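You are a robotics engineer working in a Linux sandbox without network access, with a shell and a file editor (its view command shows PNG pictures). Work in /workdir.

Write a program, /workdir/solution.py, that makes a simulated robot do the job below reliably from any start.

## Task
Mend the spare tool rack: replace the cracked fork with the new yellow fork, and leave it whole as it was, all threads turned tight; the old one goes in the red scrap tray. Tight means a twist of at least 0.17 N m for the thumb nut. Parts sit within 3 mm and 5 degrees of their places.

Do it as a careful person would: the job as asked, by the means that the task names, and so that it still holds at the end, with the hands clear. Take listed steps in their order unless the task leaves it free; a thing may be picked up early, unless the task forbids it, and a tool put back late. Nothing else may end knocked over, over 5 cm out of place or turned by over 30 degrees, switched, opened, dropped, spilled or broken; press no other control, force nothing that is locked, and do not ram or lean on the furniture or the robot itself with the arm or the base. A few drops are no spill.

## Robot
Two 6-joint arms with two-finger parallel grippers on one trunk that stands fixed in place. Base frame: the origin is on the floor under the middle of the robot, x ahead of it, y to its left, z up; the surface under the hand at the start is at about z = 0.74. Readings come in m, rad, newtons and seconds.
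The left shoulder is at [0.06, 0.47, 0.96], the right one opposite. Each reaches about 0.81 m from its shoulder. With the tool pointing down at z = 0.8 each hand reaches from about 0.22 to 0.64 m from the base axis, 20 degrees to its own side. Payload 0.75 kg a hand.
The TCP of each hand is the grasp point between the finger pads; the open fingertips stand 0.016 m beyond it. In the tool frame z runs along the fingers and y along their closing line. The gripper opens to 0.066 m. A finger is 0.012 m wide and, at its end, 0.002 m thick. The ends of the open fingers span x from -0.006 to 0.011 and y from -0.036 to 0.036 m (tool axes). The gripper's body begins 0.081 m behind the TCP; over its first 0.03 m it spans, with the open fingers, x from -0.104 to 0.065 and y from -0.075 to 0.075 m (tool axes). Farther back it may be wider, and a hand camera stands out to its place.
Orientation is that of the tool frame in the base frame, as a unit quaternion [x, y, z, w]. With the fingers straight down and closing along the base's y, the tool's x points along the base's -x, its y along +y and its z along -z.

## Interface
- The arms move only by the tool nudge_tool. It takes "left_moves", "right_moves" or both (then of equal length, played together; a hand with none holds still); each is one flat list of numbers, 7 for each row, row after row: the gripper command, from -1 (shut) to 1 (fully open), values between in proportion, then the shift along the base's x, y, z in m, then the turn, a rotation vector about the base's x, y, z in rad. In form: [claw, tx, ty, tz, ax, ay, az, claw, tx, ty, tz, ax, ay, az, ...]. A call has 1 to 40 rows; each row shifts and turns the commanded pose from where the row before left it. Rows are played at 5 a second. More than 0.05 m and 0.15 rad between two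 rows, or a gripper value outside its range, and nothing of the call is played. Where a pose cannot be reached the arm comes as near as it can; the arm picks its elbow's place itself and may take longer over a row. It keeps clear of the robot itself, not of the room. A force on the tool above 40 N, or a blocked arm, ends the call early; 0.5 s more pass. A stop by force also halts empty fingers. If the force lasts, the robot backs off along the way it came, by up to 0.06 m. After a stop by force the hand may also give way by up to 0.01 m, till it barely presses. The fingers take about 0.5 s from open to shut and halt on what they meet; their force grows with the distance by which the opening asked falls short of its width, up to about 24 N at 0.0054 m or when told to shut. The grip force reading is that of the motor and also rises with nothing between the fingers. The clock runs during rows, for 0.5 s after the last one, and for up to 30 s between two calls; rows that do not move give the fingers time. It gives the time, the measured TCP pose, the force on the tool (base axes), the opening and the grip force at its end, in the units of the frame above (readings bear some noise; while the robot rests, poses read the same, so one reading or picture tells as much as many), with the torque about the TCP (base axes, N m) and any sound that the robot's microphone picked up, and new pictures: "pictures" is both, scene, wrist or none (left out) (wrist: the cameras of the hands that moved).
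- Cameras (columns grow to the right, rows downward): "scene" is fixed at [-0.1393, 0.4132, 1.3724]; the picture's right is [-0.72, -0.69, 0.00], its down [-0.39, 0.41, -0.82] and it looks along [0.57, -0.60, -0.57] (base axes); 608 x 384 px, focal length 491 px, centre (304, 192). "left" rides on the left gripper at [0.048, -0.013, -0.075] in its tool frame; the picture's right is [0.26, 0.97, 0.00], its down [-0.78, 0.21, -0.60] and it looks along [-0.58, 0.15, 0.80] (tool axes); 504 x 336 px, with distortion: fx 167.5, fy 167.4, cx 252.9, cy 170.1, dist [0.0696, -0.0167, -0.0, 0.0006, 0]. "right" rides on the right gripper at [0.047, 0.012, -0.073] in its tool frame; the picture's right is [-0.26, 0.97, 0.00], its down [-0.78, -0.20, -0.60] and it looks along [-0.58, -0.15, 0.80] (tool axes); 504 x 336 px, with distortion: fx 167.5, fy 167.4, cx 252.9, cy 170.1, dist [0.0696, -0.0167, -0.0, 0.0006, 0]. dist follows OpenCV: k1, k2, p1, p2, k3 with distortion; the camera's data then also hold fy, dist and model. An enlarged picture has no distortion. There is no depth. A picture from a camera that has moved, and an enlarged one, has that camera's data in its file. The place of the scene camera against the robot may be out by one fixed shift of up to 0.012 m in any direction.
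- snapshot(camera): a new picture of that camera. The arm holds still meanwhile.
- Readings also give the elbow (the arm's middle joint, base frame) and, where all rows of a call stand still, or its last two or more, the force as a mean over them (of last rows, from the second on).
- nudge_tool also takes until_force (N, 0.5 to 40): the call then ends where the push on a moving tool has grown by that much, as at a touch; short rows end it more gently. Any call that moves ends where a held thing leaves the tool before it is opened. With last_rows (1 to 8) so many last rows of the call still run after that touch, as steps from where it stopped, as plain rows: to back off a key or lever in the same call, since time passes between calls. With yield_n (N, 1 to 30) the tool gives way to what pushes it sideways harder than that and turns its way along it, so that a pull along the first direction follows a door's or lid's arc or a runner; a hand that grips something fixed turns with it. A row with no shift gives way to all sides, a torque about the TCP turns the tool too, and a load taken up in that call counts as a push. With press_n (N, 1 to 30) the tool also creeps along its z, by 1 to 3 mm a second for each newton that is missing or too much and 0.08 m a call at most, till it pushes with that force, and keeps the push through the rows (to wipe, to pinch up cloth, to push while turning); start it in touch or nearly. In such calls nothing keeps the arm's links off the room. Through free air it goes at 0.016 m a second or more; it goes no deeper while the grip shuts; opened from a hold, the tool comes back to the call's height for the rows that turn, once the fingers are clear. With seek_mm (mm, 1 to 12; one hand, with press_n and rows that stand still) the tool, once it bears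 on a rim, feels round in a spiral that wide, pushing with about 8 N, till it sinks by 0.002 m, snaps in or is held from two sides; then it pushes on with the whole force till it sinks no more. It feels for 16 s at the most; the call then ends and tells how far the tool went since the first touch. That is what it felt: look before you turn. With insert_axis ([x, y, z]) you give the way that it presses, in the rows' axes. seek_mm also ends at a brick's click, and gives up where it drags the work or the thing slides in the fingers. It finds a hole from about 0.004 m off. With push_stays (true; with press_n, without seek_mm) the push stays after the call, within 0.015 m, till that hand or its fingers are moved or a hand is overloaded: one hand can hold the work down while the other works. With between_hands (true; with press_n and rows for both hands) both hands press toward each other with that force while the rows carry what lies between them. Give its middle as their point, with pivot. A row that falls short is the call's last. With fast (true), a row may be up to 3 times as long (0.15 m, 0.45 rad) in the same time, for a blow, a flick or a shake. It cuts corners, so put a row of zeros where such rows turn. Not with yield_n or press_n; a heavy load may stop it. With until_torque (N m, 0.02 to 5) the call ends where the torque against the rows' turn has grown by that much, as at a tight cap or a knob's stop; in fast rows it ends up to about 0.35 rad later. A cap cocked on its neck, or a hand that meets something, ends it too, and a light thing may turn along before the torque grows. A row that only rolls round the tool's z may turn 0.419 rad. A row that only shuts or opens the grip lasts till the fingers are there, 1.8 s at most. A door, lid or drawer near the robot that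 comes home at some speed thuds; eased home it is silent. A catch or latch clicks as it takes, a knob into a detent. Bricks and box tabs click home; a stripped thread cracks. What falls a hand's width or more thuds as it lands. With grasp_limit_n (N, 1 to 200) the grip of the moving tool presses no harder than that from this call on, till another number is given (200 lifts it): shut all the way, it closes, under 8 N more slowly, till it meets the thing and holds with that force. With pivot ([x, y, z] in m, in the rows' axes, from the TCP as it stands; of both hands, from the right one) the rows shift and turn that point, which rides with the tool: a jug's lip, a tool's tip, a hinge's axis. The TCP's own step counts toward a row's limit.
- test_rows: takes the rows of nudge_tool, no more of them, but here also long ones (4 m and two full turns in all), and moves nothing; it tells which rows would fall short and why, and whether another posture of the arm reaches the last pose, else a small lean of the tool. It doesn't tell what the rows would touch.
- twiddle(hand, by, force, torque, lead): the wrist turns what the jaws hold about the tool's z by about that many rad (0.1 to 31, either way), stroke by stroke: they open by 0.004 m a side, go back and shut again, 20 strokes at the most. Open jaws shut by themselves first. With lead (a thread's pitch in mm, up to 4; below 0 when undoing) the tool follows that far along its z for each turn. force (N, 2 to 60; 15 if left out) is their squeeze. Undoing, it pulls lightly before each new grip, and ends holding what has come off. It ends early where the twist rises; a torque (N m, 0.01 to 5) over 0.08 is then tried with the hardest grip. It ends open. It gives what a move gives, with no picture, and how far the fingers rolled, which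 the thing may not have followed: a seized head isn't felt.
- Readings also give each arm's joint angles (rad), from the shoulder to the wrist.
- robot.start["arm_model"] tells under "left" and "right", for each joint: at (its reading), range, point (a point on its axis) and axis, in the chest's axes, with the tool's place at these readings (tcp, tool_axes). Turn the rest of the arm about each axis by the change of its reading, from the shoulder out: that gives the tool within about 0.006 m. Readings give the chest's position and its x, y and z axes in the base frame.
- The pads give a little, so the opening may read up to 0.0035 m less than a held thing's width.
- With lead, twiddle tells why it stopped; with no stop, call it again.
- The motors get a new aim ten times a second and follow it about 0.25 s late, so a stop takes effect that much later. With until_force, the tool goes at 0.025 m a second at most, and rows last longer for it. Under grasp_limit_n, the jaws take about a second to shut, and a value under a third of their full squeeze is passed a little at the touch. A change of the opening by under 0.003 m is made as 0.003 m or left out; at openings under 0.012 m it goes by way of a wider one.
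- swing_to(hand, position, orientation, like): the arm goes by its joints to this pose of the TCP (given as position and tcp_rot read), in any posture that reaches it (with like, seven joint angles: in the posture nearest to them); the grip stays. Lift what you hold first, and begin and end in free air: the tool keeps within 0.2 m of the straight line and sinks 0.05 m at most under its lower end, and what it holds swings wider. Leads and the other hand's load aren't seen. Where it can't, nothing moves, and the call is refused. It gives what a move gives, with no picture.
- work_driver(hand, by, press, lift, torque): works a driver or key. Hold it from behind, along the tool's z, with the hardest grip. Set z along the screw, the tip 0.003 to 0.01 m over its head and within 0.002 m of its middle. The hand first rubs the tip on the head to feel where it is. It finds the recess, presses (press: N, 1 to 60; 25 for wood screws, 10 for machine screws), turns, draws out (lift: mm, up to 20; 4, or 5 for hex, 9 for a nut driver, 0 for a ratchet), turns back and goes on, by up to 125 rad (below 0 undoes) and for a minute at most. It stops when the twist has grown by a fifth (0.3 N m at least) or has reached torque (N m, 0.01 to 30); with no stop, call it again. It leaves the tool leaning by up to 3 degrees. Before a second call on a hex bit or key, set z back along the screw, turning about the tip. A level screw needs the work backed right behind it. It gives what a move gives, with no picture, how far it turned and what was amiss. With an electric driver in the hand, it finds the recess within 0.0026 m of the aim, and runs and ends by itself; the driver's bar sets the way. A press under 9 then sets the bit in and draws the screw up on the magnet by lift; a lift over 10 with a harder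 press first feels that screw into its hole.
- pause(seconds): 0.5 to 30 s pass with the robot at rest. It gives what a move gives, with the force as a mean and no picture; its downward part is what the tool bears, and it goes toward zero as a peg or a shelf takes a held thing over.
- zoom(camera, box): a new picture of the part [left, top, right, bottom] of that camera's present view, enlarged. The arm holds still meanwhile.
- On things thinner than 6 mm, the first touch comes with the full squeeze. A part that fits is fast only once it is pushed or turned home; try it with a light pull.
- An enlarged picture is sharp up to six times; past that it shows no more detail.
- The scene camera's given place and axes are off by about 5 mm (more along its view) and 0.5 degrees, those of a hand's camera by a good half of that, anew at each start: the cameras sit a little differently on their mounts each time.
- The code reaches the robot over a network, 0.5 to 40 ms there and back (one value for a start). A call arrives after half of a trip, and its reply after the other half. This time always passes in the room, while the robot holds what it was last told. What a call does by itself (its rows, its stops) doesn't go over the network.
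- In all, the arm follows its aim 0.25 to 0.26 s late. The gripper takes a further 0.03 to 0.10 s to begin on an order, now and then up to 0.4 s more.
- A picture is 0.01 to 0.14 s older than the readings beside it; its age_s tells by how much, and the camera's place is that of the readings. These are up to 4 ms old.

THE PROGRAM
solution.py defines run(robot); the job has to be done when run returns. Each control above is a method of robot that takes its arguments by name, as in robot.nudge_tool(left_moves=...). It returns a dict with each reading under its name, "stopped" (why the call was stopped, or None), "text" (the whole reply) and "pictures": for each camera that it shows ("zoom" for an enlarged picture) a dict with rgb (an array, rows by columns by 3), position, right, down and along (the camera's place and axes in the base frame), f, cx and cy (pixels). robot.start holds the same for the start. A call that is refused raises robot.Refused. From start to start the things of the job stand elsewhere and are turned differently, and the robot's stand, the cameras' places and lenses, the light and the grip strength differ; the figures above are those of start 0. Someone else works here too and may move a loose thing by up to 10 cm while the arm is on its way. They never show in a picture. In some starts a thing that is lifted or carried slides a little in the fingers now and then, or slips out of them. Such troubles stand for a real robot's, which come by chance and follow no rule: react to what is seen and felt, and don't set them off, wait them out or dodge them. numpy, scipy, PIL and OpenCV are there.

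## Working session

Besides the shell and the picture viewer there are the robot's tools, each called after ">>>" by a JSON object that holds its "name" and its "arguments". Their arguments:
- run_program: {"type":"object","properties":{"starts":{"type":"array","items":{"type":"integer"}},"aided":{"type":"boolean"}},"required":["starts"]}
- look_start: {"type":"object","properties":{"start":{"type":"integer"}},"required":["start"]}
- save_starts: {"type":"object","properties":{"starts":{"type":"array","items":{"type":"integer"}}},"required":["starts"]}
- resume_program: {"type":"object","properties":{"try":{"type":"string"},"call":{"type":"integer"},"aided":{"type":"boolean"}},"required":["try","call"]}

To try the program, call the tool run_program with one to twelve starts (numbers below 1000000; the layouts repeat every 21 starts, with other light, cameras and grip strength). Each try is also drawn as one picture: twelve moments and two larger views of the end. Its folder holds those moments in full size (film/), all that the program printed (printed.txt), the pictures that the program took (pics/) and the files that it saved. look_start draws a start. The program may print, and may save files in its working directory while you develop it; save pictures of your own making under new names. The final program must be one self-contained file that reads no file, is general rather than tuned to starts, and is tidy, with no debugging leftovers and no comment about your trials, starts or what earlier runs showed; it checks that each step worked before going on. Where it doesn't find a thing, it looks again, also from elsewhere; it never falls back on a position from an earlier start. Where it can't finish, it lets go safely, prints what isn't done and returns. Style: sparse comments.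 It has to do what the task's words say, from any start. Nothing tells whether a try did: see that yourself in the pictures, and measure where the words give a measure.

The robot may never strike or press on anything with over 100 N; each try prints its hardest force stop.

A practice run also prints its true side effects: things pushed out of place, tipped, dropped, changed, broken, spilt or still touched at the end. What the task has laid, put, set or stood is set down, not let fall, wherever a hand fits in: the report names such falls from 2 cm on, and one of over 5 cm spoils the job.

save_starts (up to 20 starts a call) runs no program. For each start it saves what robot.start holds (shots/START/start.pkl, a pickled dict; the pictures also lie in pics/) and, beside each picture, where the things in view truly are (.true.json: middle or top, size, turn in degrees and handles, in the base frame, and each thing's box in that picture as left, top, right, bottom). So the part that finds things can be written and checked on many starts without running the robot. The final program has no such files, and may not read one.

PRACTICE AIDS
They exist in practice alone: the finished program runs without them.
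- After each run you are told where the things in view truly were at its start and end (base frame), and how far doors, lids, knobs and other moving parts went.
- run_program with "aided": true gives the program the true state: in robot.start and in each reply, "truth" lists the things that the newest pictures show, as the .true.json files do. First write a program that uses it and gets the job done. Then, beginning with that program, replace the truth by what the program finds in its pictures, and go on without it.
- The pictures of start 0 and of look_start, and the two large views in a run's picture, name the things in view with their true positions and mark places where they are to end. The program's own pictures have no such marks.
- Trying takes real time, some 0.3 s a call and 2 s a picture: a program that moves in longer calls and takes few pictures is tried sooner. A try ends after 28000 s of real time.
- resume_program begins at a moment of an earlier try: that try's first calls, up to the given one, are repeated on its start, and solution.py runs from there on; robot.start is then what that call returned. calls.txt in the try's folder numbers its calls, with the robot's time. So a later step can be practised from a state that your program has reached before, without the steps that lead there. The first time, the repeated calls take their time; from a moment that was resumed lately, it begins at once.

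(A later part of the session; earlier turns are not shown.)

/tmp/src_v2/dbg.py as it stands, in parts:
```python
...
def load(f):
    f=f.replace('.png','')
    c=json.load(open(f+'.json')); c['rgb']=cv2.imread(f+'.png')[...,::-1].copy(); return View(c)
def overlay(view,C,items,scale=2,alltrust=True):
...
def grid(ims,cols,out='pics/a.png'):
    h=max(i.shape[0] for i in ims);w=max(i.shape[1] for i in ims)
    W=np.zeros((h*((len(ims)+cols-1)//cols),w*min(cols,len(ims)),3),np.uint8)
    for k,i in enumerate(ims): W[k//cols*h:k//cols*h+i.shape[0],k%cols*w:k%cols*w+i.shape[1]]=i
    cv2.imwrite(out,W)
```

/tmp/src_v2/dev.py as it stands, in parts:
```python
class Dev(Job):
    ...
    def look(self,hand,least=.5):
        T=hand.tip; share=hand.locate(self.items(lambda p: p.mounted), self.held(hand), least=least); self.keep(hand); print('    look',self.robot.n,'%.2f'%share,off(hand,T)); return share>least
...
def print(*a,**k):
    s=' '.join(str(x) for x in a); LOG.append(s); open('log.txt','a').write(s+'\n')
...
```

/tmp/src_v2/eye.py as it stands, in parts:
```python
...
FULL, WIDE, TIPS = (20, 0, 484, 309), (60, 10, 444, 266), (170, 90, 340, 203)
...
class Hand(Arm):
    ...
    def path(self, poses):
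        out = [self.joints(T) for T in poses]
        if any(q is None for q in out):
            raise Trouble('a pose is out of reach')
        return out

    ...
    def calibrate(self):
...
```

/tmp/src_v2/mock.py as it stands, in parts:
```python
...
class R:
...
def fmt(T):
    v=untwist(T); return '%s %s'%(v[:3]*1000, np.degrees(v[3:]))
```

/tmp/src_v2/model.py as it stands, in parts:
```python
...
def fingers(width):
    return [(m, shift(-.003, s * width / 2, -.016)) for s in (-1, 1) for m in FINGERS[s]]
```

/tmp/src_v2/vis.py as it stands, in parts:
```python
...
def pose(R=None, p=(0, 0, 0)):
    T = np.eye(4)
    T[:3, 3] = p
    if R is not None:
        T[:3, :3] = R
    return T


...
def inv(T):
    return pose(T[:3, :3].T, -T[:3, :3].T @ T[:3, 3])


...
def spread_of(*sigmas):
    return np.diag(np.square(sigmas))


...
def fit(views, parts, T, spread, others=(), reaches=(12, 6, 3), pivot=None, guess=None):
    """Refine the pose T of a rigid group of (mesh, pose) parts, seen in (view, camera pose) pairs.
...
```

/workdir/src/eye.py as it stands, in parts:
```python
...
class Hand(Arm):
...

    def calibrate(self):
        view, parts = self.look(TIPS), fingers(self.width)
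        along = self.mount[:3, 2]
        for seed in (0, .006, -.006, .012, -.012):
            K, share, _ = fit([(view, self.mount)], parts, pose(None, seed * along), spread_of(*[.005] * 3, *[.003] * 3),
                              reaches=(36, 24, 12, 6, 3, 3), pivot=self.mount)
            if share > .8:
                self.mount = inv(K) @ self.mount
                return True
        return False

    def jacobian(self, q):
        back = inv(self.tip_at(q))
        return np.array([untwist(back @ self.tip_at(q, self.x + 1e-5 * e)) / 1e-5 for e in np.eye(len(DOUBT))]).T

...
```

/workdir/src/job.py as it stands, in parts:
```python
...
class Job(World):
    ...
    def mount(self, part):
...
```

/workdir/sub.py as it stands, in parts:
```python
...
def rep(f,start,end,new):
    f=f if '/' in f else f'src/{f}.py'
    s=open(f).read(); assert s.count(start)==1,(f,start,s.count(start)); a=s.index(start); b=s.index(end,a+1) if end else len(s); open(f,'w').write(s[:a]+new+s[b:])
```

```bash
cd /workdir && cat src/vis.py; cat src/mock.py
```

```text
import cv2
import numpy as np
from scipy.ndimage import map_coordinates
from scipy.spatial import ConvexHull
from scipy.spatial.transform import Rotation as Rot

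MM = 0.001
UNKNOWN, YELLOW, ORANGE, BRASS, DARK, WHITE, STEEL, TABLE, FINGER, RED, BORE = range(11)
# Look of each material: yellowness, log brightness, redness, and how far that brightness can be trusted.
LOOKS = np.array([[.2, 0, 0, 0], [1.05, .5, 0, .7], [.95, .2, 0, .6], [1., -.1, 0, .5], [.05, -.9, 0, 1], [0, .5, 0, .8],
                  [.2, -.1, 0, .4], [.35, 0, 0, .8], [.05, -1.4, 0, 1], [.55, 0, .6, .5], [.05, -1.6, 0, 1]])


def pose(R=None, p=(0, 0, 0)):
    T = np.eye(4)
    T[:3, 3] = p
    if R is not None:
        T[:3, :3] = R
    return T


def shift(x=0., y=0., z=0.):
    return pose(None, (x, y, z))


def turn(x=0., y=0., z=0.):
    return pose(cv2.Rodrigues(np.array([x, y, z], float))[0])


def raised(T, height):
    return shift(z=height) @ T


def twist(v):
    return pose(turn(*v[3:])[:3, :3], v[:3])


def untwist(T):
    return np.r_[T[:3, 3], Rot.from_matrix(T[:3, :3]).as_rotvec()]


def inv(T):
    return pose(T[:3, :3].T, -T[:3, :3].T @ T[:3, 3])


def apply(T, P):
    return np.asarray(P) @ T[:3, :3].T + T[:3, 3]


def first(pair):
    return pair[0]


def spread_of(*sigmas):
    return np.diag(np.square(sigmas))


class Mesh:
    """Closed surface of flat faces, wound anticlockwise as seen from outside; given in mm."""

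    def __init__(self, verts, faces, look, trust=1.):
        self.verts, self.faces, self.look, self.trust = np.array(verts, float) * MM, faces, look, trust
        self.centres = np.array([self.verts[f].mean(0) for f in faces])
        n = np.array([np.cross(self.verts[f], self.verts[np.roll(f, -1)]).sum(0) for f in faces])
        self.normals = n / np.linalg.norm(n, axis=1)[:, None]
        owner = {(a, b): k for k, f in enumerate(faces) for a, b in zip(f, np.roll(f, -1))}
        self.edges = np.array([(a, b, k, owner[b, a]) for (a, b), k in owner.items() if (b, a) in owner])


def loft(rings, look, trust=1.):
    n, m = len(rings[0]), len(rings)
    faces = [list(range(n))[::-1], list(range(n * (m - 1), n * m))]
    faces += [[j * n + i, j * n + (i + 1) % n, (j + 1) * n + (i + 1) % n, (j + 1) * n + i]
              for j in range(m - 1) for i in range(n)]
    return Mesh(np.concatenate(rings), faces, look, trust)


def prism(outline, z0, z1, look, trust=1.):
    return loft([[(x, y, z) for x, y in outline] for z in (z0, z1)], look, trust)


def box(x0, x1, y0, y1, z0, z1, look, trust=1.):
    return prism([(x0, y0), (x1, y0), (x1, y1), (x0, y1)], z0, z1, look, trust)


def lathe(profile, look, trust=1., n=20, at=(0, 0)):
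    a = np.arange(n) * 2 * np.pi / n
    return loft([np.c_[at[0] + r * np.cos(a), at[1] + r * np.sin(a), np.full(n, z)] for r, z in profile], look, trust)


def hull(points, look, trust=1.):
    P = np.array(points, float)
    H = ConvexHull(P)
    faces = [list(f if np.cross(P[f[1]] - P[f[0]], P[f[2]] - P[f[0]]) @ e[:3] > 0 else f[::-1])
             for f, e in zip(H.simplices, H.equations)]
    return Mesh(P, faces, look, trust)


class View:
    """An undistorted picture with the camera's reported pose."""

    def __init__(self, pic):
        self.rgb, self.f = np.asarray(pic['rgb']), pic['f']
        self.c = np.array([pic['cx'], pic['cy']]) - .5
        if pic.get('dist') is not None:
            K = np.array([[self.f, 0, self.c[0]], [0, pic.get('fy', self.f), self.c[1]], [0, 0, 1]])
            new = np.array([[self.f, 0, self.c[0]], [0, self.f, self.c[1]], [0, 0, 1]])
            self.rgb = cv2.undistort(self.rgb, K, np.array(pic['dist'], float), None, new)
        axes = np.array([pic['right'], pic['down'], pic['along']], float).T
        self.T = pose(Rot.from_matrix(axes).as_matrix(), pic['position'])
        self.h, self.w = self.rgb.shape[:2]
        r, g, b = np.moveaxis(cv2.GaussianBlur(self.rgb.astype(np.float32), (0, 0), .8), 2, 0)
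        light = (r + g + b) / 3 + 14
        glare = np.clip((g - 215) / 40, 0, 1) * np.clip((g - b - 20) / 40, 0, 1)
        self.yellow = np.maximum(((r + g) / 2 - b) / light, .9 * glare)
        self.red, self.bright = (r - g) / light, np.log(light)

    def project(self, P):
        return self.f * P[..., :2] / np.maximum(P[..., 2:], 1e-3) + self.c

    def inside(self, uv, margin=2):
        return (uv > margin).all(-1) & (uv < (self.w - 1 - margin, self.h - 1 - margin)).all(-1)


def render(view, items):
    """Index and inverse depth of the nearest of the (mesh, pose in the camera) items at each pixel."""
    index = np.full((view.h, view.w), -1, np.int16)
    near = np.zeros((view.h, view.w), np.float32)
    xs, ys = (np.arange(view.w) - view.c[0]) / view.f, (np.arange(view.h) - view.c[1]) / view.f
    for k, (mesh, T) in enumerate(items):
        P = apply(T, mesh.verts)
        uv = view.project(P)
        if P[:, 2].max() < .01 or (uv.max(0) < 0).any() or (uv.min(0) > (view.w, view.h)).any():
            continue
        N = mesh.normals @ T[:3, :3].T
        d = (N * apply(T, mesh.centres)).sum(1)
        for j in np.flatnonzero(d < -1e-6):
            Q = P[mesh.faces[j]]
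            if Q[:, 2].min() < .008:
                Q = clip_near(Q, .008)
                if len(Q) < 3:
                    continue
            q = view.project(Q)
            x0, y0 = np.maximum(np.floor(q.min(0)).astype(int), 0)
            x1, y1 = np.minimum(np.ceil(q.max(0)).astype(int) + 1, (view.w, view.h))
            if x1 <= x0 or y1 <= y0:
                continue
            mask = np.zeros((y1 - y0, x1 - x0), np.uint8)
            cv2.fillPoly(mask, [np.round((q - (x0, y0)) * 16).astype(np.int32)], 1, shift=4)
            w = (N[j, 0] * xs[None, x0:x1] + N[j, 1] * ys[y0:y1, None] + N[j, 2]) / d[j]
            w = np.clip(w, 1 / Q[:, 2].max(), 1 / Q[:, 2].min())
            win = (mask > 0) & (w > near[y0:y1, x0:x1])
            near[y0:y1, x0:x1][win] = w[win]
            index[y0:y1, x0:x1][win] = k
    return index, near


def clip_near(Q, z):
    out = []
    for a, b in zip(Q, np.roll(Q, -1, 0)):
        if a[2] >= z:
            out.append(a)
        if (a[2] >= z) != (b[2] >= z):
            out.append(a + (b - a) * (z - a[2]) / (b[2] - a[2]))
    return np.array(out)


def outline(view, items, count, spacing=4.):
    """Visible outline points of the first count items: place, tangent, expected contrast, trust."""
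    index, near = render(view, items)
    looks = np.array([m.look for m, _ in items] + [UNKNOWN])
    hidden = cv2.dilate((looks[index] == FINGER).astype(np.uint8), np.ones((9, 9), np.uint8)) > 0
    rows = []
    for k, (mesh, T) in enumerate(items[:count]):
        if mesh.trust <= 0 or not (index == k).any():
            continue
        P = apply(T, mesh.verts)
        front = ((mesh.normals @ T[:3, :3].T) * apply(T, mesh.centres)).sum(1) < 0
        e = mesh.edges[front[mesh.edges[:, 2]] & ~front[mesh.edges[:, 3]]]
        e = e[np.minimum(P[e[:, 0], 2], P[e[:, 1], 2]) > .008]
        A, B = P[e[:, 0]], P[e[:, 1]]
        length = np.minimum(np.linalg.norm(view.project(A) - view.project(B), axis=1), 2000)
        n = np.diff(np.r_[0, np.round(np.cumsum(length) / spacing)]).astype(int)
        if not n.sum():
            continue
        i = np.repeat(np.arange(len(e)), n)
        t = np.concatenate([(np.arange(m) + .5) / m for m in n if m])[:, None]
        X = 1 / ((1 - t) / A[i, 2:] + t / B[i, 2:]) * ((1 - t) * A[i] / A[i, 2:] + t * B[i] / B[i, 2:])
        D = (B - A)[i] / np.linalg.norm((B - A)[i], axis=1)[:, None]
        uv, normal = image_line(view, X, D)
        ok = view.inside(uv, 5)
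        X, D, uv, normal = X[ok], D[ok], uv[ok], normal[ok]
        at = lambda image, s: image[tuple(np.round(uv + s * normal).astype(int).T[::-1])]
        ok = (at(index, -1.5) == k) & (at(index, 2.2) != k) & (at(near, 2.2) < 1 / (X[:, 2] * (1 - 5 / view.f)))
        ok &= looks[at(index, 2.2)] != mesh.look
        ok &= at(near, -1.5) < 1 / (X[:, 2] * (1 - 20 / view.f))
        if mesh.look != FINGER:
            ok &= ~at(hidden, 0)
        outer = LOOKS[looks[at(index, 2.2)]]
        contrast = LOOKS[mesh.look, :3] - outer[:, :3]
        contrast[:, 1] *= .7 * np.minimum(LOOKS[mesh.look, 3], outer[:, 3])
        if mesh.look in (FINGER, DARK):
            contrast[outer[:, 3] == 0] = (0, -.6, 0)
        ok &= np.linalg.norm(contrast, axis=1) > .25
        rows.append(np.c_[X, D, contrast, np.full(len(X), mesh.trust)][ok])
    return np.concatenate(rows) if rows else np.zeros((0, 10))


def image_line(view, X, D):
    uv = view.project(X)
    t = view.project(X + 1e-4 * D) - uv
    t /= np.linalg.norm(t, axis=1)[:, None] + 1e-12
    return uv, np.c_[-t[:, 1], t[:, 0]]


def edge_scores(view, uv, normal, contrast, reach):
    s = np.arange(-reach - 1, reach + 2.)
    along = np.c_[normal[:, 1], -normal[:, 0]]
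    pts = uv[:, None, None] + s[None, :, None, None] * normal[:, None, None] \
        + np.array([-1.5, 0, 1.5])[None, None, :, None] * along[:, None, None]
    grid = [pts[..., 1], pts[..., 0]]
    unit = contrast / np.linalg.norm(contrast, axis=1)[:, None]
    line = sum(w * unit[:, i:i + 1] * map_coordinates(im, grid, order=1, mode='nearest').mean(2)
               for i, (w, im) in enumerate(((1, view.yellow), (.7, view.bright), (1, view.red))))
    return s[1:-1], line[:, :-2] - line[:, 2:]


def find_edges(view, uv, normal, contrast, reach):
    s, score = edge_scores(view, uv, normal, contrast, reach)
    peak = (score[:, 1:-1] >= score[:, :-2]) & (score[:, 1:-1] >= score[:, 2:])
    j = 1 + np.argmax(peak * np.minimum(score[:, 1:-1], .35) * np.exp(-.5 * (s[1:-1] / (.8 * reach)) ** 2), 1)
    a, b, c = (score[np.arange(len(j)), j + o] for o in (-1, 0, 1))
    ok = (b >= a) & (b >= c) & (b > .06)
    return s[j] + np.clip(.5 * (a - c) / np.minimum(a - 2 * b + c, -1e-6), -.5, .5), ok * np.clip(b / .2, 0, 1)


def fit(views, parts, T, spread, others=(), reaches=(12, 6, 3), pivot=None, guess=None):
    """Refine the pose T of a rigid group of (mesh, pose) parts, seen in (view, camera pose) pairs.

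    spread is the prior's covariance about the pivot. Returns the pose, the share of the outline that lies
    on an edge, and the covariance that is left."""
    pivot = np.eye(4) if pivot is None else pivot
    prior, G = T @ pivot, (T if guess is None else guess) @ pivot
    W = np.linalg.inv(spread)
    H, share = W, 0.
    for reach in reaches:
        seen = []
        for view, C in views:
            items = [(m, inv(C) @ G @ inv(pivot) @ L) for m, L in parts] + [(m, inv(C) @ L) for m, L in others]
            o = outline(view, items, len(parts))
            back = inv(G) @ C
            if len(o):
                seen.append((view, C, apply(back, o[:, :3]), o[:, 3:6] @ back[:3, :3].T, o[:, 6:9], o[:, 9]))
        if not seen:
            break
        for _ in range(2):
            found = []
            for view, C, X, D, contrast, trust in seen:
                A = inv(C) @ G
                uv, normal = image_line(view, apply(A, X), D @ A[:3, :3].T)
                s, w = find_edges(view, uv, normal, contrast, reach)
                found.append((uv + s[:, None] * normal, normal, w * trust))
            for width in (1., .6, .4, .4):
                H, g, hits, total = W.copy(), -W @ untwist(inv(prior) @ G), 0., 0.
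                for (view, C, X, _, _, trust), (target, normal, w) in zip(seen, found):
                    A = inv(C) @ G
                    P = apply(A, X)
                    r = ((target - view.project(P)) * normal).sum(1)
                    dP = view.f / P[:, 2:] * np.c_[normal, -(normal * P[:, :2]).sum(1) / P[:, 2]] @ A[:3, :3]
                    J = np.c_[dP, np.cross(X, dP)]
                    weight = w / (1 + (r / (width * reach * .5)) ** 2) ** 2 / 2.5 ** 2
                    H += J.T @ (J * weight[:, None])
                    g += J.T @ (weight * r)
                    hits += (trust * (w > 0) * (abs(r) < np.maximum(1.5, .0006 * view.f / P[:, 2]))).sum()
                    total += trust.sum()
                G = G @ twist(np.linalg.solve(H, g))
                share = hits / total
    return twist(untwist(G @ inv(pivot))), share, np.linalg.inv(H)
import sys,json,pickle,time; sys.path.insert(0,'src')
from job import *
np.set_printoptions(precision=1,suppress=True,linewidth=170)
def truth(s):
    out=[]
    for c in ('scene','left','right'): out+=json.load(open(f'shots/{s}/pics/000_{c}.true.json'))['things']
    f=[t for t in out if t['name']=='cracked fork'][0]; P=lambda f:pose(None,f['centre'])@turn(z=np.radians(f['yaw']-90))@shift(.018,0,-.004)
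    n=[t for t in out if t['name']=='yellow fork' and t['centre'][2]<.8]
    return P(f),(inv(P(f))@P(n[0]) if n else None)
class R:
    def __init__(s,st): s.start=pickle.load(open(f'shots/{st}/start.pkl','rb'))
def make(s,cls=Job):
    w=cls(R(s)); rack,new=truth(s)
    for h in w.hands: h.base=inv(rack); h.q=h.solve(tool((.26,-.36*h.sign,1.08),0,10)); h.cmd=h.q.copy(); h.read=h.fk(h.q)
    w.new.T=None if new is None else level(new,TABLE_Z); w.tray.T=shift(-.097,-.283,TABLE_Z); w.assign_hands(); return w
def load_ck(run,name,start,cls=Job):
    import glob
    n,st=pickle.load(open(glob.glob(f'runs/{run}*')[0]+f'/ck_{name}.pkl','rb')); w=cls(R(start)); objs=[w]+w.hands+w.parts
    for o,d in zip(objs,st):
        for k,v in d.items():
            tag=v[0] if isinstance(v,tuple) and v and isinstance(v[0],str) else None
            setattr(o,k,objs[v[1]] if tag=='@' else Grasp(objs[v[1]],*v[2:]) if tag=='G' else v)
    for n in w.nuts: n.rest(n.lie)
    return w
def fmt(T):
    v=untwist(T); return '%s %s'%(v[:3]*1000, np.degrees(v[3:]))
```

```bash
cd /workdir && cat > /tmp/cal.py <<'EOF'
import sys,glob; sys.path.insert(0,'/workdir/src')
from mock import *
from dbg import load,overlay,grid
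np.set_printoptions(precision=2)
w=Job(R(172)); h=w.hands[1]; print(h.width)
ims=[]
for f in ('034','037','041','044'):
    view=load(f'runs/059_start172/pics/{f}_zoom.png'); parts=fingers(.0659); along=h.mount[:3,2]
    for seed in (0,.006,-.006,.012,-.012):
        K,share,_=fit([(view,h.mount)],parts,pose(None,seed*along),spread_of(*[.005]*3,*[.003]*3),reaches=(36,24,12,6,3,3),pivot=h.mount)
        print(f,seed,'%.2f'%share,fmt(inv(h.mount)@K@h.mount))
        if seed==0 and f in('034','041'): ims+= [overlay(view,h.mount,parts,1.3),overlay(view,h.mount,[(m,K@L) for m,L in parts],1.3)]
grid(ims,2)
EOF
python3 /tmp/cal.py
```

```text
0.0659
034 0 0.73 [-3.41  3.62 -2.16] [-0.   -0.    0.02]
034 0.006 0.72 [-3.4   3.61 -2.12] [-0.   -0.    0.03]
034 -0.006 0.73 [-3.42  3.64 -2.2 ] [-0.    0.    0.02]
034 0.012 0.73 [-3.39  3.58 -2.06] [-0.   -0.01  0.03]
034 -0.012 0.42 [  0.39   3.83 -13.96] [-0.01  0.01  0.  ]
037 0 0.67 [-3.37  3.56 -2.02] [-0.   -0.    0.02]
037 0.006 0.43 [-0.04 -0.05 11.35] [0.   0.   0.01]
037 -0.006 0.67 [-3.39  3.58 -2.07] [-0.    0.    0.02]
037 0.012 0.44 [ 0.57 -0.72 13.81] [0.01 0.   0.  ]
037 -0.012 0.40 [  0.41   3.77 -13.79] [-0.01  0.01  0.  ]
041 0 0.72 [-3.39  3.53 -1.96] [-0.   -0.    0.02]
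041 0.006 0.72 [-3.37  3.51 -1.91] [-0.   -0.01  0.03]
041 -0.006 0.58 [-3.6   1.68 -0.16] [-0.    0.    0.03]
041 0.012 0.72 [-3.36  3.49 -1.86] [-0.   -0.01  0.03]
041 -0.012 0.40 [ -0.66   3.2  -10.16] [-0.01  0.01  0.  ]
044 0 0.59 [-3.6   1.73 -0.31] [-0.01  0.    0.02]
044 0.006 0.64 [-3.59  1.68 -0.21] [-0.01  0.    0.01]
044 -0.006 0.49 [  0.86   4.06 -15.45] [-0.01  0.01 -0.  ]
044 0.012 0.66 [-3.58  1.64 -0.13] [-0.01 -0.    0.01]
044 -0.012 0.50 [  0.86   4.08 -15.53] [-0.01  0.01 -0.01]
```

View /workdir/pics/a.png

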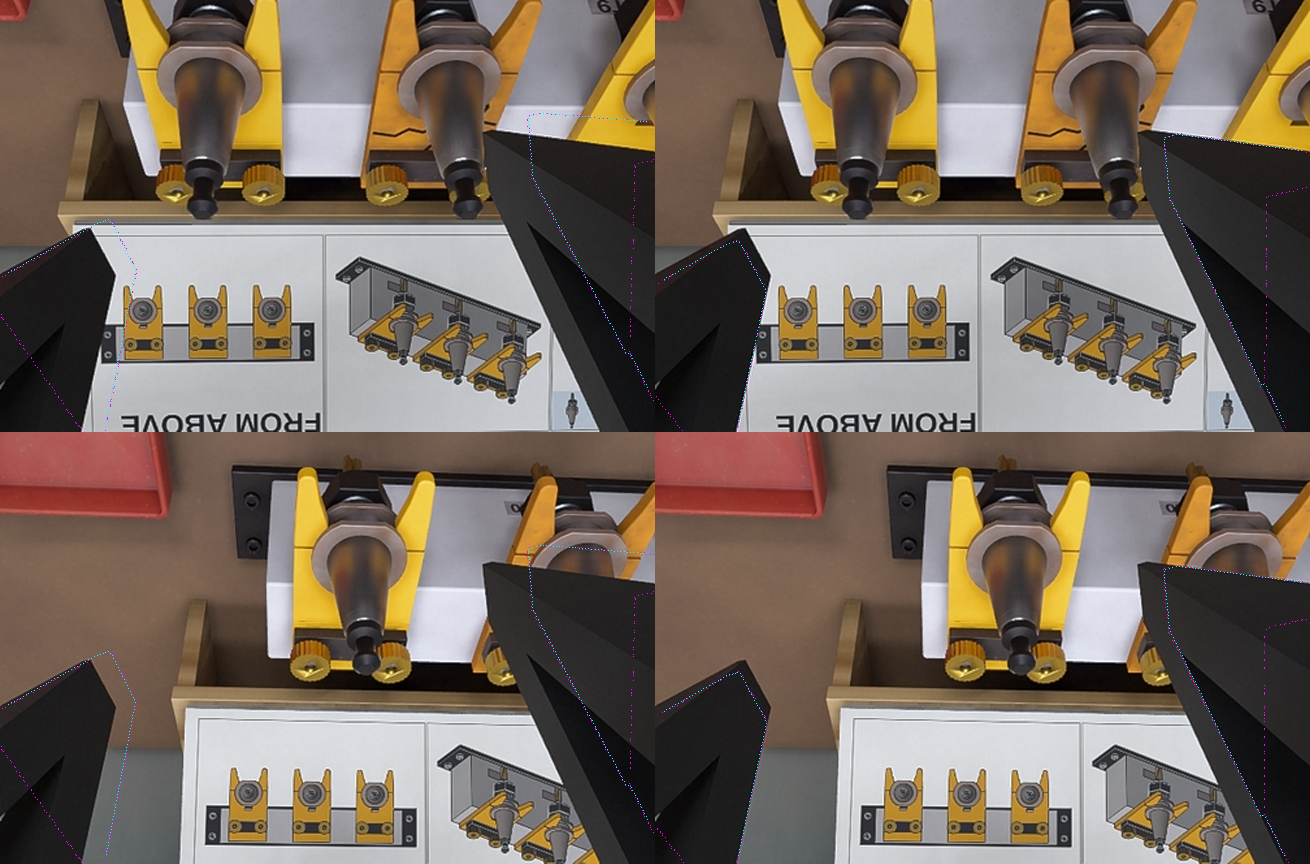

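```bash
cd /workdir && cat > /tmp/cal2.py <<'EOF'
import sys,glob; sys.path.insert(0,'/workdir/src')
from mock import *
from dbg import load,overlay,grid
np.set_printoptions(precision=2)
w=Job(R(172)); h=w.hands[1]
ims=[]
for f in ('034','044'):
    view=load(f'runs/059_start172/pics/{f}_zoom.png'); parts=fingers(.0659); out=[]; t=time.process_time()
    for seed in product((0,.005,-.005),repeat=3):
        K,share,_=fit([(view,h.mount)],parts,pose(None,h.mount[:3,:3]@seed),spread_of(*[.005]*3,*[.003]*3),reaches=(36,24,12,6,3,3),pivot=h.mount)
        out.append((share,seed,K))
    out.sort(key=first,reverse=True)
    for share,seed,K in out[:10]: print(f,seed,'%.2f'%share,fmt(inv(h.mount)@K@h.mount))
    print(time.process_time()-t)
    ims+= [overlay(view,h.mount,[(m,out[0][2]@L) for m,L in parts],1.3)]
grid(ims,2)
EOF
python3 /tmp/cal2.py
```

```text
034 (-0.005, 0.005, 0) 0.99 [-5.32  0.95  5.65] [ 0.02 -0.01  0.12]
034 (-0.005, 0.005, -0.005) 0.99 [-5.33  0.97  5.6 ] [ 0.02 -0.01  0.11]
034 (-0.005, 0.005, 0.005) 0.99 [-5.31  0.93  5.7 ] [ 0.02 -0.01  0.12]
034 (-0.005, 0, 0.005) 0.99 [-5.31  0.92  5.7 ] [ 0.02 -0.01  0.12]
034 (-0.005, 0, 0) 0.73 [-3.43  3.63 -2.17] [-0.    0.01  0.02]
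034 (0, 0, 0) 0.73 [-3.41  3.62 -2.16] [-0.   -0.    0.02]
034 (0, 0.005, 0.005) 0.73 [-3.41  3.63 -2.14] [ 0.   -0.    0.02]
034 (0, -0.005, 0) 0.73 [-3.41  3.6  -2.15] [-0.01 -0.    0.03]
034 (0, -0.005, 0.005) 0.73 [-3.4   3.58 -2.11] [-0.01 -0.01  0.03]
034 (-0.005, -0.005, 0) 0.73 [-3.43  3.61 -2.16] [-0.01  0.01  0.03]
1.7232867010000001
044 (-0.005, 0, 0.005) 0.98 [-5.31  0.93  5.68] [ 0.01 -0.01  0.12]
044 (-0.005, 0.005, 0) 0.98 [-5.32  0.97  5.61] [ 0.02 -0.    0.11]
044 (-0.005, 0.005, 0.005) 0.98 [-5.31  0.95  5.67] [ 0.02 -0.    0.11]
044 (0, 0.005, 0) 0.65 [-3.39  3.66 -2.21] [0.   0.   0.02]
044 (0.005, 0.005, 0) 0.65 [-3.37  3.66 -2.2 ] [ 0.   -0.01  0.02]
044 (0, 0.005, -0.005) 0.65 [-3.4   3.68 -2.25] [0.   0.01 0.01]
044 (-0.005, 0, -0.005) 0.65 [-3.41  3.66 -2.24] [-0.01  0.01  0.02]
044 (-0.005, 0.005, -0.005) 0.65 [-3.42  3.69 -2.26] [0.   0.02 0.01]
044 (0, -0.005, 0.005) 0.64 [-3.59  1.64 -0.19] [-0.02  0.    0.01]
044 (-0.005, -0.005, 0.005) 0.64 [-3.62  1.64 -0.19] [-0.02  0.01  0.01]
1.289664884
```

View /workdir/pics/a.png

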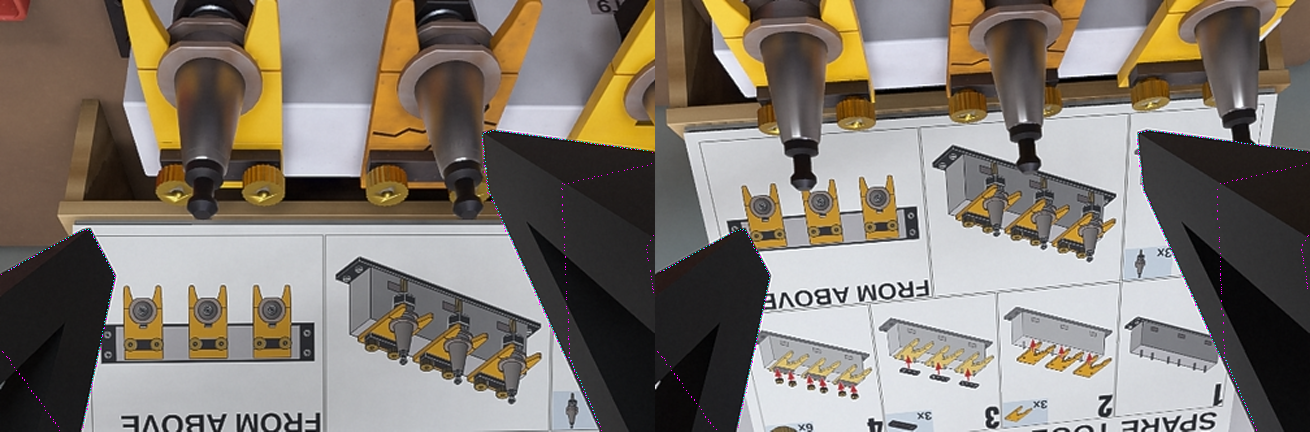

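```bash
cd /workdir && ls shots | tr '\n' ' '; python3 - <<'EOF'
import sys,glob; sys.path.insert(0,'/workdir/src')
from mock import *
np.set_printoptions(precision=2)
for s in (0,1,2,3,172,168,169):
    w=Job(R(s)); print(s,[fmt(h.mount) for h in w.hands], w.robot.start['pictures']['left']['f'])
EOF
ls runs | awk -F_ '$1>=45' | tr '\n' ' '
```

```text
0 1 10 11 12 13 14 15 16 168 169 17 172 18 19 2 20 3 4 5 6 7 8 9 0 ['[ 43.98 -12.39 -91.23] [-30.99 -23.95  72.41]', '[ 44.16  11.9  -89.52] [-25.6  -33.45 100.8 ]'] 167.5
1 ['[ 45.33 -12.2  -90.87] [-31.29 -23.99  72.39]', '[ 44.95  12.8  -90.87] [-25.68 -33.33 100.77]'] 167.5
2 ['[ 44.65 -12.8  -90.82] [-31.13 -24.04  72.41]', '[ 45.82  12.65 -90.84] [-25.66 -33.38 100.72]'] 167.5
3 ['[ 46.17 -12.65 -90.73] [-31.19 -24.16  72.34]', '[ 45.17  13.   -90.91] [-25.73 -33.47 100.8 ]'] 167.5
172 ['[ 44.9  -11.89 -91.21] [-31.17 -23.87  72.47]', '[ 45.05  12.45 -91.14] [-25.66 -33.27 100.83]'] 167.5
168 ['[ 46.05 -14.   -91.13] [-31.17 -24.12  72.43]', '[ 45.62  13.05 -90.94] [-25.73 -33.51 100.73]'] 167.5
169 ['[ 44.35 -12.25 -91.29] [-31.19 -23.98  72.47]', '[ 45.1   12.3  -90.87] [-25.72 -33.39 100.74]'] 167.5
045_start116 045_start117 045_start118 045_start119 045_start120 045_start121 045_start122 045_start123 045_start124 045_start125 046_start124 047_start116 048_start122 049_start128 049_start129 049_start130 049_start131 049_start132 049_start133 049_start134 049_start135 049_start136 049_start137 049_start138 049_start142 050_start130 050_start131 050_start135 050_start136 050_start139 050_start140 050_start141 050_start143 050_start144 050_start145 050_start146 050_start147 051_start143 052_start143 053_start143 054_start143 055_start148 055_start149 055_start150 055_start151 055_start152 055_start153 055_start154 055_start155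 055_start156 055_start163 055_start164 055_start165 056_start156 056_start165 057_start105 057_start154 058_start105 059_start168 059_start169 059_start170 059_start171 059_start172 059_start173 059_start174 059_start175 059_start176 059_start177 059_start178 059_start179 
```

```bash
cd /workdir && cat > /tmp/cal3.py <<'EOF'
import sys,glob; sys.path.insert(0,'/workdir/src')
from mock import *
from dbg import load
np.set_printoptions(precision=1)
w=Job(R(2)); parts=fingers(.0659)
runs=[d for d in sorted(glob.glob('runs/0*')) if d[5:8] in('045','049','050','055','059')][int(sys.argv[1])::2]
for d in runs:
    fs=[f for f in sorted(glob.glob(d+'/pics/*_zoom.json'))[:12] if 490<json.load(open(f))['f']<520]
    if len(fs)<2: print(d,len(fs),[round(json.load(open(f))['f']) for f in sorted(glob.glob(d+'/pics/*_zoom.json'))[:3]]); continue
    for h,f in zip(w.hands,fs[:2]):
        view=load(f[:-5]); F=lambda seed:fit([(view,h.mount)],parts,pose(None,h.mount[:3,:3]@seed),spread_of(*[.005]*3,*[.003]*3),reaches=(36,24,12,6,3,3),pivot=h.mount)[:2]
        old=next((r for r in (F((0,0,s)) for s in (0,.006,-.006,.012,-.012)) if r[1]>.8),(np.eye(4),0))
        al=[F(s) for s in product((0,.005,-.005),(0,.005,-.005),(0,.008,-.008))]; new=max(al,key=lambda r:r[1])
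        v=lambda r:(inv(h.mount)@r[0]@h.mount)[:3,3]*1000
        wrong=max([r[1] for r in al if np.linalg.norm(v(r)-v(new))>1.5]+[0])
        print(d[5:],h.name,'new %.2f'%new[1],v(new),'old %.2f'%old[1],'diff %.1f'%np.linalg.norm(v(old)-v(new)),'hits',sum(np.linalg.norm(v(r)-v(new))<1.5 for r in al),'wrong %.2f'%wrong,flush=True)
EOF
export OMP_NUM_THREADS=1; (python3 /tmp/cal3.py 0 > /tmp/k0.txt 2>&1 &); python3 /tmp/cal3.py 1 > /tmp/k1.txt 2>&1; sleep 5; cat /tmp/k0.txt /tmp/k1.txt | wc -l;  cat /tmp/k0.txt /tmp/k1.txt | awk '{d=$(NF-4); w=$NF; if (d>0.4 || w>0.8 || $4<0.93 || $(NF-2)<8) print}' | head -50
```

```text
116
045_start116 right new 0.83 [-0.9 -1.1 -7.6] old 0.82 diff 0.0 hits 12 wrong 0.68
049_start132 left new 0.87 [ 1.9 -1.4 -0.7] old 0.87 diff 0.0 hits 20 wrong 0.68
049_start132 right new 0.92 [-3.3 -1.2 -3.6] old 0.92 diff 0.0 hits 15 wrong 0.60
050_start139 left new 0.91 [ 0.5 -0.1  2.5] old 0.91 diff 0.0 hits 15 wrong 0.72
050_start141 right new 0.78 [ 0.1 -0.3  0.4] old 0.00 diff 0.5 hits 6 wrong 0.71
055_start152 left new 0.89 [ 1.9 -2.1  1.3] old 0.89 diff 0.0 hits 18 wrong 0.69
059_start170 right new 0.76 [ 1.2  3.1 -0.5] old 0.00 diff 3.3 hits 18 wrong 0.67
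059_start172 right new 0.99 [-5.4  0.2  5.5] old 0.00 diff 7.7 hits 4 wrong 0.72
059_start174 left new 0.80 [-0.5  0.6  2. ] old 0.80 diff 0.0 hits 14 wrong 0.77
049_start129 right new 0.90 [0.3 1.8 6.7] old 0.90 diff 0.0 hits 20 wrong 0.64
049_start131 left new 0.91 [ 0.1 -2.3 -4.7] old 0.91 diff 0.0 hits 9 wrong 0.65
049_start131 right new 0.92 [-0.3 -3.4 -5.5] old 0.92 diff 0.0 hits 11 wrong 0.58
049_start135 left new 0.92 [ 0.2 -3.1  0.2] old 0.92 diff 0.0 hits 15 wrong 0.71
050_start131 left new 0.91 [ 0.1 -2.3 -4.7] old 0.91 diff 0.0 hits 9 wrong 0.65
055_start153 left new 0.87 [ 2.2  1.  -5.3] old 0.85 diff 0.1 hits 16 wrong 0.78
059_start169 right new 0.92 [-2.6  0.9 -3.4] old 0.90 diff 0.0 hits 14 wrong 0.62
059_start171 right new 0.91 [ 0.1 -0.4 -3.8] old 0.90 diff 0.1 hits 18 wrong 0.55
059_start173 left new 0.92 [ 0.6 -0.4 -4.1] old 0.92 diff 0.0 hits 9 wrong 0.64
059_start175 right new 0.91 [-0.4 -1.1 -6.2] old 0.85 diff 0.1 hits 13 wrong 0.62
```

```bash
cd /workdir && python3 - <<'EOF'
import sys; sys.path.insert(0,'.')
from sub import *
rep('eye','    def calibrate(self):','    def jacobian','''    def calibrate(self):
        """Find how the camera sits on its mount by the outline of the open fingers."""
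        views, best = [(self.look(TIPS), self.mount)], (.8, None)
        aside = 0, .004, -.004, .008, -.008
        for seed in product(aside, aside, (0, .008, -.008)):
            if best[0] < .93:
                K, share, _ = fit(views, fingers(self.width), pose(None, self.mount[:3, :3] @ seed),
                                  spread_of(*[.005] * 3, *[.003] * 3), reaches=(36, 24, 12, 6, 3, 3), pivot=self.mount)
                best = max(best, (share, K), key=first)
        if best[1] is not None:
            self.mount = inv(best[1]) @ self.mount
        return best[1] is not None

''')
EOF
cat src/plan.py; cat src/arm.py; python3 pic.py 059_start168 3 0.85 302 306 310 315 319 332 336 341 354 && cp pics/a.png pics/b.png
```

```text
from itertools import cycle, islice, product
from eye import *


def shell(mesh, step=.018):
    """Points on the surface of a mesh's bounding box."""
    low, high = mesh.verts.min(0), mesh.verts.max(0)
    P = np.stack(np.meshgrid(*[np.linspace(a, b, int((b - a) / step) + 2) for a, b in zip(low, high)]), -1).reshape(-1, 3)
    return P[((P == low) | (P == high)).any(1)]


def points_of(parts):
    return np.concatenate([np.zeros((0, 3))] + [apply(L, shell(m)) for m, L in parts])


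BODY_BOXES = [box(*size, UNKNOWN) for size in ((-25, 31, -75, 75, -124, -97), (-115, -25, -24, 24, -166, -108),
                                                (31, 62, -26, 26, -116, -86), (-35, 35, -35, 35, -250, -124))]
BODY = np.concatenate([shell(m, step) for m, step in zip(BODY_BOXES, (.016, .02, .012, .03))])
JAWS, FOREARM_BOX = box(-26, 25, -50, 50, -97, 0, UNKNOWN), box(-30, 330, -35, 35, -35, 35, UNKNOWN)
FINGER_POINTS = np.concatenate([shell(box(*size, UNKNOWN), step) for size, step in (
    ((-10, 7, 1, 9, -15.1, -15), .016), ((-16, 10, 3, 16, -30.1, -30), .016), ((-26, 25, 4, 27, -97, -54), .022))])
# The instruction board behind the rack and the neighbouring job to its right.
KEEP_OUT = [(box(0, 100, -220, 220, -130, 350, UNKNOWN), shift(.076) @ turn(y=.48)),
            (box(55, 200, -220, 220, -105, -40, UNKNOWN), np.eye(4)),
            (box(-250, 300, -900, -470, -105, 30, UNKNOWN), np.eye(4))]
PLATFORM = box(-300, 185, -800, 800, 0, 835, UNKNOWN)


class Room:
    """Obstacles as boxes, and an arm's distance from them."""

    def __init__(self, parts):
        low, high = (np.array([f(m.verts, axis=0) for m, _ in parts]) for f in (np.min, np.max))
        back = np.array([inv(L) for _, L in parts])
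        self.axes = back[:, :3, :3].reshape(-1, 3).T.astype(np.float32)
        self.offset = (back[:, :3, 3] - (low + high) / 2).ravel().astype(np.float32)
        self.half = ((high - low) / 2).ravel().astype(np.float32)

    def distance(self, P):
        d = (np.abs(P.astype(np.float32) @ self.axes + self.offset) - self.half).reshape(len(P), -1, 3)
        outside = np.maximum(d, 0)
        square = np.einsum('ijk,ijk->ij', outside, outside).min(1, initial=1)
        return np.sqrt(square) if square.all() else np.sqrt(square) + np.minimum(d.max(2).min(1), 0)

    def clearance(self, hand, q, width, extra=()):
        """Least distance of the hand, its forearm and extra points of the hand from the obstacles."""
        T, F = hand.tip_at(q), hand.frames(q)
        jaw = FINGER_POINTS + (0, width / 2, 0)
        P = apply(T, np.concatenate([jaw, jaw * (1, -1, 1), BODY, np.reshape(extra, (-1, 3))]))
        forearm = apply(T @ inv(F[5] @ shift(HAND) @ WRIST_TO_TOOL @ TIP), np.linspace(F[2][:3, 3], F[3][:3, 3], 8))
        d = self.distance(np.concatenate([P, forearm]))
        return min(2 * d[:2 * len(jaw)].min(), d[2 * len(jaw):-8].min(), d[-8:].min() - .04)

    def rate(self, hand, poses, width):
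        """Above 0 if the hand can take all these poses; 1 if it does so with ease."""
        score = 1.
        for T in poses:
            q = hand.joints(T)
            if q is None:
                return 0.
            score = min(score, (q[2] - LIMITS[2, 0]) / .2, (q - LIMITS[:, 0]).min() / .2, (LIMITS[:, 1] - q).min() / .2,
                        (self.clearance(hand, q, width) - .003) / .01)
            if score <= 0:
                return 0.
        return score

    def route(self, hand, T, width, extra=()):
        """Joint path to T that keeps clear of the obstacles."""
        goal = hand.path([T])[0]
        tips = np.array([(x, y * (width / 2 + .002), 0) for x in (-.005, .005) for y in (-1, 1)])
        extra = np.concatenate([tips, np.reshape(extra, (-1, 3))])
        ends = [(q, self.clearance(hand, q, width, extra) - .001) for q in (hand.q, goal)]
        need = lambda q: min(.015, *[room + .15 * np.linalg.norm((q - end) * LEVERS) for end, room in ends])
        best = -.008, None
        for poses in detours(hand.tip, T):
            path = joint_path([q for q in (hand.q, *map(hand.joints, poses), goal) if q is not None])
            spare = 1.
            for q in path:
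                spare = min(spare, self.clearance(hand, q, width, extra) - need(q))
                if spare <= best[0]:
                    break
            if spare >= 0:
                return path
            best = max(best, (spare, path), key=first)
        if best[1] is None:
            raise Trouble('there is no free way')
        return best[1]


def detours(start, goal):
    """Poses to go by: first higher ones nearer to the robot, then any."""
    lift = lambda A, x, z: shift(min(x - A[0, 3], 0), 0, max(z - A[2, 3], 0)) @ A
    for x, z in [(1, -1)] + [(x, z) for z in (-.06, -.02, .03, .08, .13, .18) for x in (1, -.16, -.21)]:
        legs = [[lift(A, 1, z), A @ shift(z=-.05), lift(A, x, -1) if x < 0 else shift(-.04) @ A] for A in (start, goal)]
        for A, B in product(*legs):
            yield A, lift(A, x, z), lift(B, x, z), B
    for near, far, last in np.random.default_rng(0).uniform((-.1, -.1, 0), (.05, .1, .15), (500, 3, 3)):
        yield shift(*near / 2) @ start, shift(*2 * far) @ between(start, goal, .5), shift(*last / 2) @ goal


def joint_path(stops, step=.025):
    path = []
    for a, b in zip(stops, stops[1:]):
        length = max(np.linalg.norm((b - a) * LEVERS), abs(b - a).max() * step / .12)
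        if length > 1e-4:
            path += list(np.linspace(a, b, int(length / step) + 2)[1:])
    return path or stops[-1:]
import numpy as np
from scipy.spatial.transform import Rotation as Rot
from vis import *

UPPER, FOREARM, HAND = np.array([.06, 0, .3]), .3, .1997
LIMITS = np.array([[-3.0, 3.0], [-1.75, 1.17], [.5, 3.0], [-2.9, 2.9], [.15, 2.12], [-3.0, 3.0]])
STIFFNESS = np.array([43, 265, 227, 78, 37, 10.4])
LEVERS = np.array([.55, .55, .4, .2, .2, .05])
WRIST_TO_TOOL = turn(y=np.pi / 2)
OPEN = .066


class Trouble(Exception):
    pass


def between(A, B, t):
    v = Rot.from_matrix(B[:3, :3] @ A[:3, :3].T).as_rotvec()
    return pose(turn(*t * v)[:3, :3] @ A[:3, :3], A[:3, 3] + t * (B[:3, 3] - A[:3, 3]))


def gap(A, B):
    d = untwist(inv(A) @ B)
    return np.linalg.norm(d[:3]), np.linalg.norm(d[3:])


class Chain:
    def __init__(self, name):
        self.name, self.sign = name, -1 if name == 'left' else 1
        self.shoulder = np.array([.06, -.47 * self.sign, .96])

    def frames(self, q):
        s = self.sign
        steps = [turn(y=q[1]), shift(*UPPER) @ turn(y=q[2] - np.pi / 2), shift(FOREARM) @ turn(x=s * q[3]),
                 turn(y=q[4]), turn(x=s * q[5])]
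        out = [pose(None, self.shoulder) @ turn(z=s * q[0])]
        for step in steps:
            out.append(out[-1] @ step)
        return out

    def fk(self, q):
        return self.frames(q)[-1] @ shift(HAND) @ WRIST_TO_TOOL

    def torques(self, q, force, reach=HAND):
        """Joint torques of a force (base axes) that acts this far from the wrist."""
        F, s = self.frames(q), self.sign
        axes = [s * F[0][:3, 2], F[1][:3, 1], F[2][:3, 1], s * F[3][:3, 0], F[4][:3, 1], s * F[5][:3, 0]]
        return (np.cross(apply(F[5], (reach, 0, 0)) - np.array(F)[:, :3, 3], force) * axes).sum(1)

    def solve(self, T):
        v = T[:3, 3] - HAND * T[:3, 2] - self.shoulder
        upper, offset = np.linalg.norm(UPPER), np.arctan2(UPPER[0], UPPER[2])
        bend = np.arccos(np.clip((v @ v - upper ** 2 - FOREARM ** 2) / (2 * upper * FOREARM), -1, 1))
        rise = np.arctan2(v[2], np.hypot(*v[:2])) \
            + np.arctan2(FOREARM * np.sin(bend), upper + FOREARM * np.cos(bend))
        waist, lean, elbow = np.arctan2(v[1], v[0]), np.pi / 2 - rise - offset, bend + offset
        A = (inv(turn(z=waist) @ turn(y=lean + elbow - np.pi / 2)) @ T @ inv(WRIST_TO_TOOL))[:3, :3]
        return np.array([self.sign * waist, lean, elbow, self.sign * np.arctan2(A[1, 0], -A[2, 0]),
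                         np.arccos(np.clip(A[0, 0], -1, 1)), self.sign * np.arctan2(A[0, 1], A[0, 2])])


class Arm(Chain):
    """Steers an arm by its joints, making up for their sag and friction."""

    def __init__(self, rig, name):
        super().__init__(name)
        self.rig, self.claw, self.load = rig, 1., 0.
        self.trim = np.zeros((2, 6))
        self.note(rig.robot.start)
        self.cmd, self.nudges = self.q.copy(), 0

    def note(self, reply):
        get = lambda key: reply[f'{self.name}_{key}']
        self.read = pose(Rot.from_quat(get('tcp_rot')).as_matrix(), get('position'))
        self.q, self.width, self.force = self.solve(self.read), get('width'), np.array(get('ft_force'))
        self.torque = np.array(get('torque'))

    def lag(self, q, way):
        """How far each joint stays beyond its command when it goes up (1), down (-1) or stands (0)."""
        lever = self.torques(q, (0, 0, -1), .1)
        middle = MM * (np.array([0, -2, 7, 0, 0, 0]) + np.array([0, 53, 0, 60, 30, 0]) * lever)
        half = MM * (np.array([2.3, 5, 9, 4, 5.5, 4.5]) + np.array([0, 30, 0, 0, 0, 0]) * abs(lever))
        weight = self.torques(q, (0, 0, -self.load)) / STIFFNESS
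        return middle + weight - way * half + (1 + way) / 2 * self.trim[0] + (1 - way) / 2 * self.trim[1]

    def swing(self, q):
        """Go to q by the joints; False if the robot refuses, as it does close to the other hand."""
        T = self.fk(q)
        try:
            self.rig.call('swing_to', hand=self.name, position=T[:3, 3].tolist(), like=np.insert(q, 2, 0).tolist(),
                          orientation=Rot.from_matrix(T[:3, :3]).as_quat().tolist())
        except Trouble:
            return False
        self.cmd, self.nudges = q.copy(), 0
        return True

    def anchor(self):
        """Give the command afresh, since small errors add up from one nudge to the next."""
        if self.nudges > 4:
            self.swing(self.cmd)

    def play(self, steps, **options):
        """Play (joint command, opening) steps; False if the robot stopped early."""
        rows, last = [], self.fk(self.cmd)
        for q, width in steps:
            T = self.fk(q)
            d, a = T[:3, 3] - last[:3, 3], Rot.from_matrix(T[:3, :3] @ last[:3, :3].T).as_rotvec()
            n = int(max(np.linalg.norm(d) / .048, np.linalg.norm(a) / .145)) + 1
            self.claw = self.claw if width is None else float(np.clip(2 * width / OPEN - 1, -1, 1))
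            rows += [([self.claw, *np.round(d / n, 7), *np.round(a / n, 7)], q)] * n
            last = T
        for k in range(0, len(rows), 40):
            flat = [float(x) for row, _ in rows[k:k + 40] for x in row]
            reply = self.rig.call('nudge_tool', **{self.name + '_moves': flat}, pictures='none', **options)
            self.cmd, self.nudges = rows[k:k + 40][-1][1].copy(), self.nudges + 1
            if reply['stopped']:
                print(f'{self.name} hand: {reply["stopped"]}')
                self.cmd = self.q.copy()
                self.swing(self.q - self.lag(self.q, 0))
                return False
        return True

    def steps(self, path, force=(0, 0, 0), slack=.0003):
        """Commands that take the joints along a path, and the way each joint last went."""
        out, q, way = [], self.q, np.zeros(6)
        for k, aim in enumerate(path):
            ahead = path[min(k + 2, len(path) - 1)] - q
            new = np.where((abs(ahead) * LEVERS > slack) | (way * ahead > 0), np.sign(ahead), 0)
            push = self.torques(aim, force) / STIFFNESS
            if k == 0:
                out.append((q - self.lag(q, new) + push, None))
            way, q = new, np.where(new * (aim - q) > 0, aim, q)
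            out.append((q - self.lag(q, way) + push, None))
        return out, way

    def follow(self, path, rest=2, learn=0., force=(0, 0, 0), slack=.0003, width=None, **options):
        steps, way = self.steps(path, force, slack)
        first = [] if width is None else [(self.cmd, width)]
        done = self.play(first + steps + steps[-1:] * rest, **options)
        if done:
            miss = np.clip(self.q - path[-1], -.01, .01)
            self.trim = np.clip(self.trim + learn * miss * [way > 0, way < 0], -.018, .018)
        return done

    def grip(self, width, **options):
        self.play([(self.cmd, width)], **options)
        return self.width

    def relax(self):
        self.play([(self.q - self.lag(self.q, 0), None)])
[(302, '346_zoom.png'), (306, '350_zoom.png'), (310, '354_zoom.png'), (315, '360_zoom.png'), (319, '364_zoom.png'), (332, '377_zoom.png'), (336, '381_zoom.png'), (341, '387_zoom.png'), (354, '400_zoom.png')]
```

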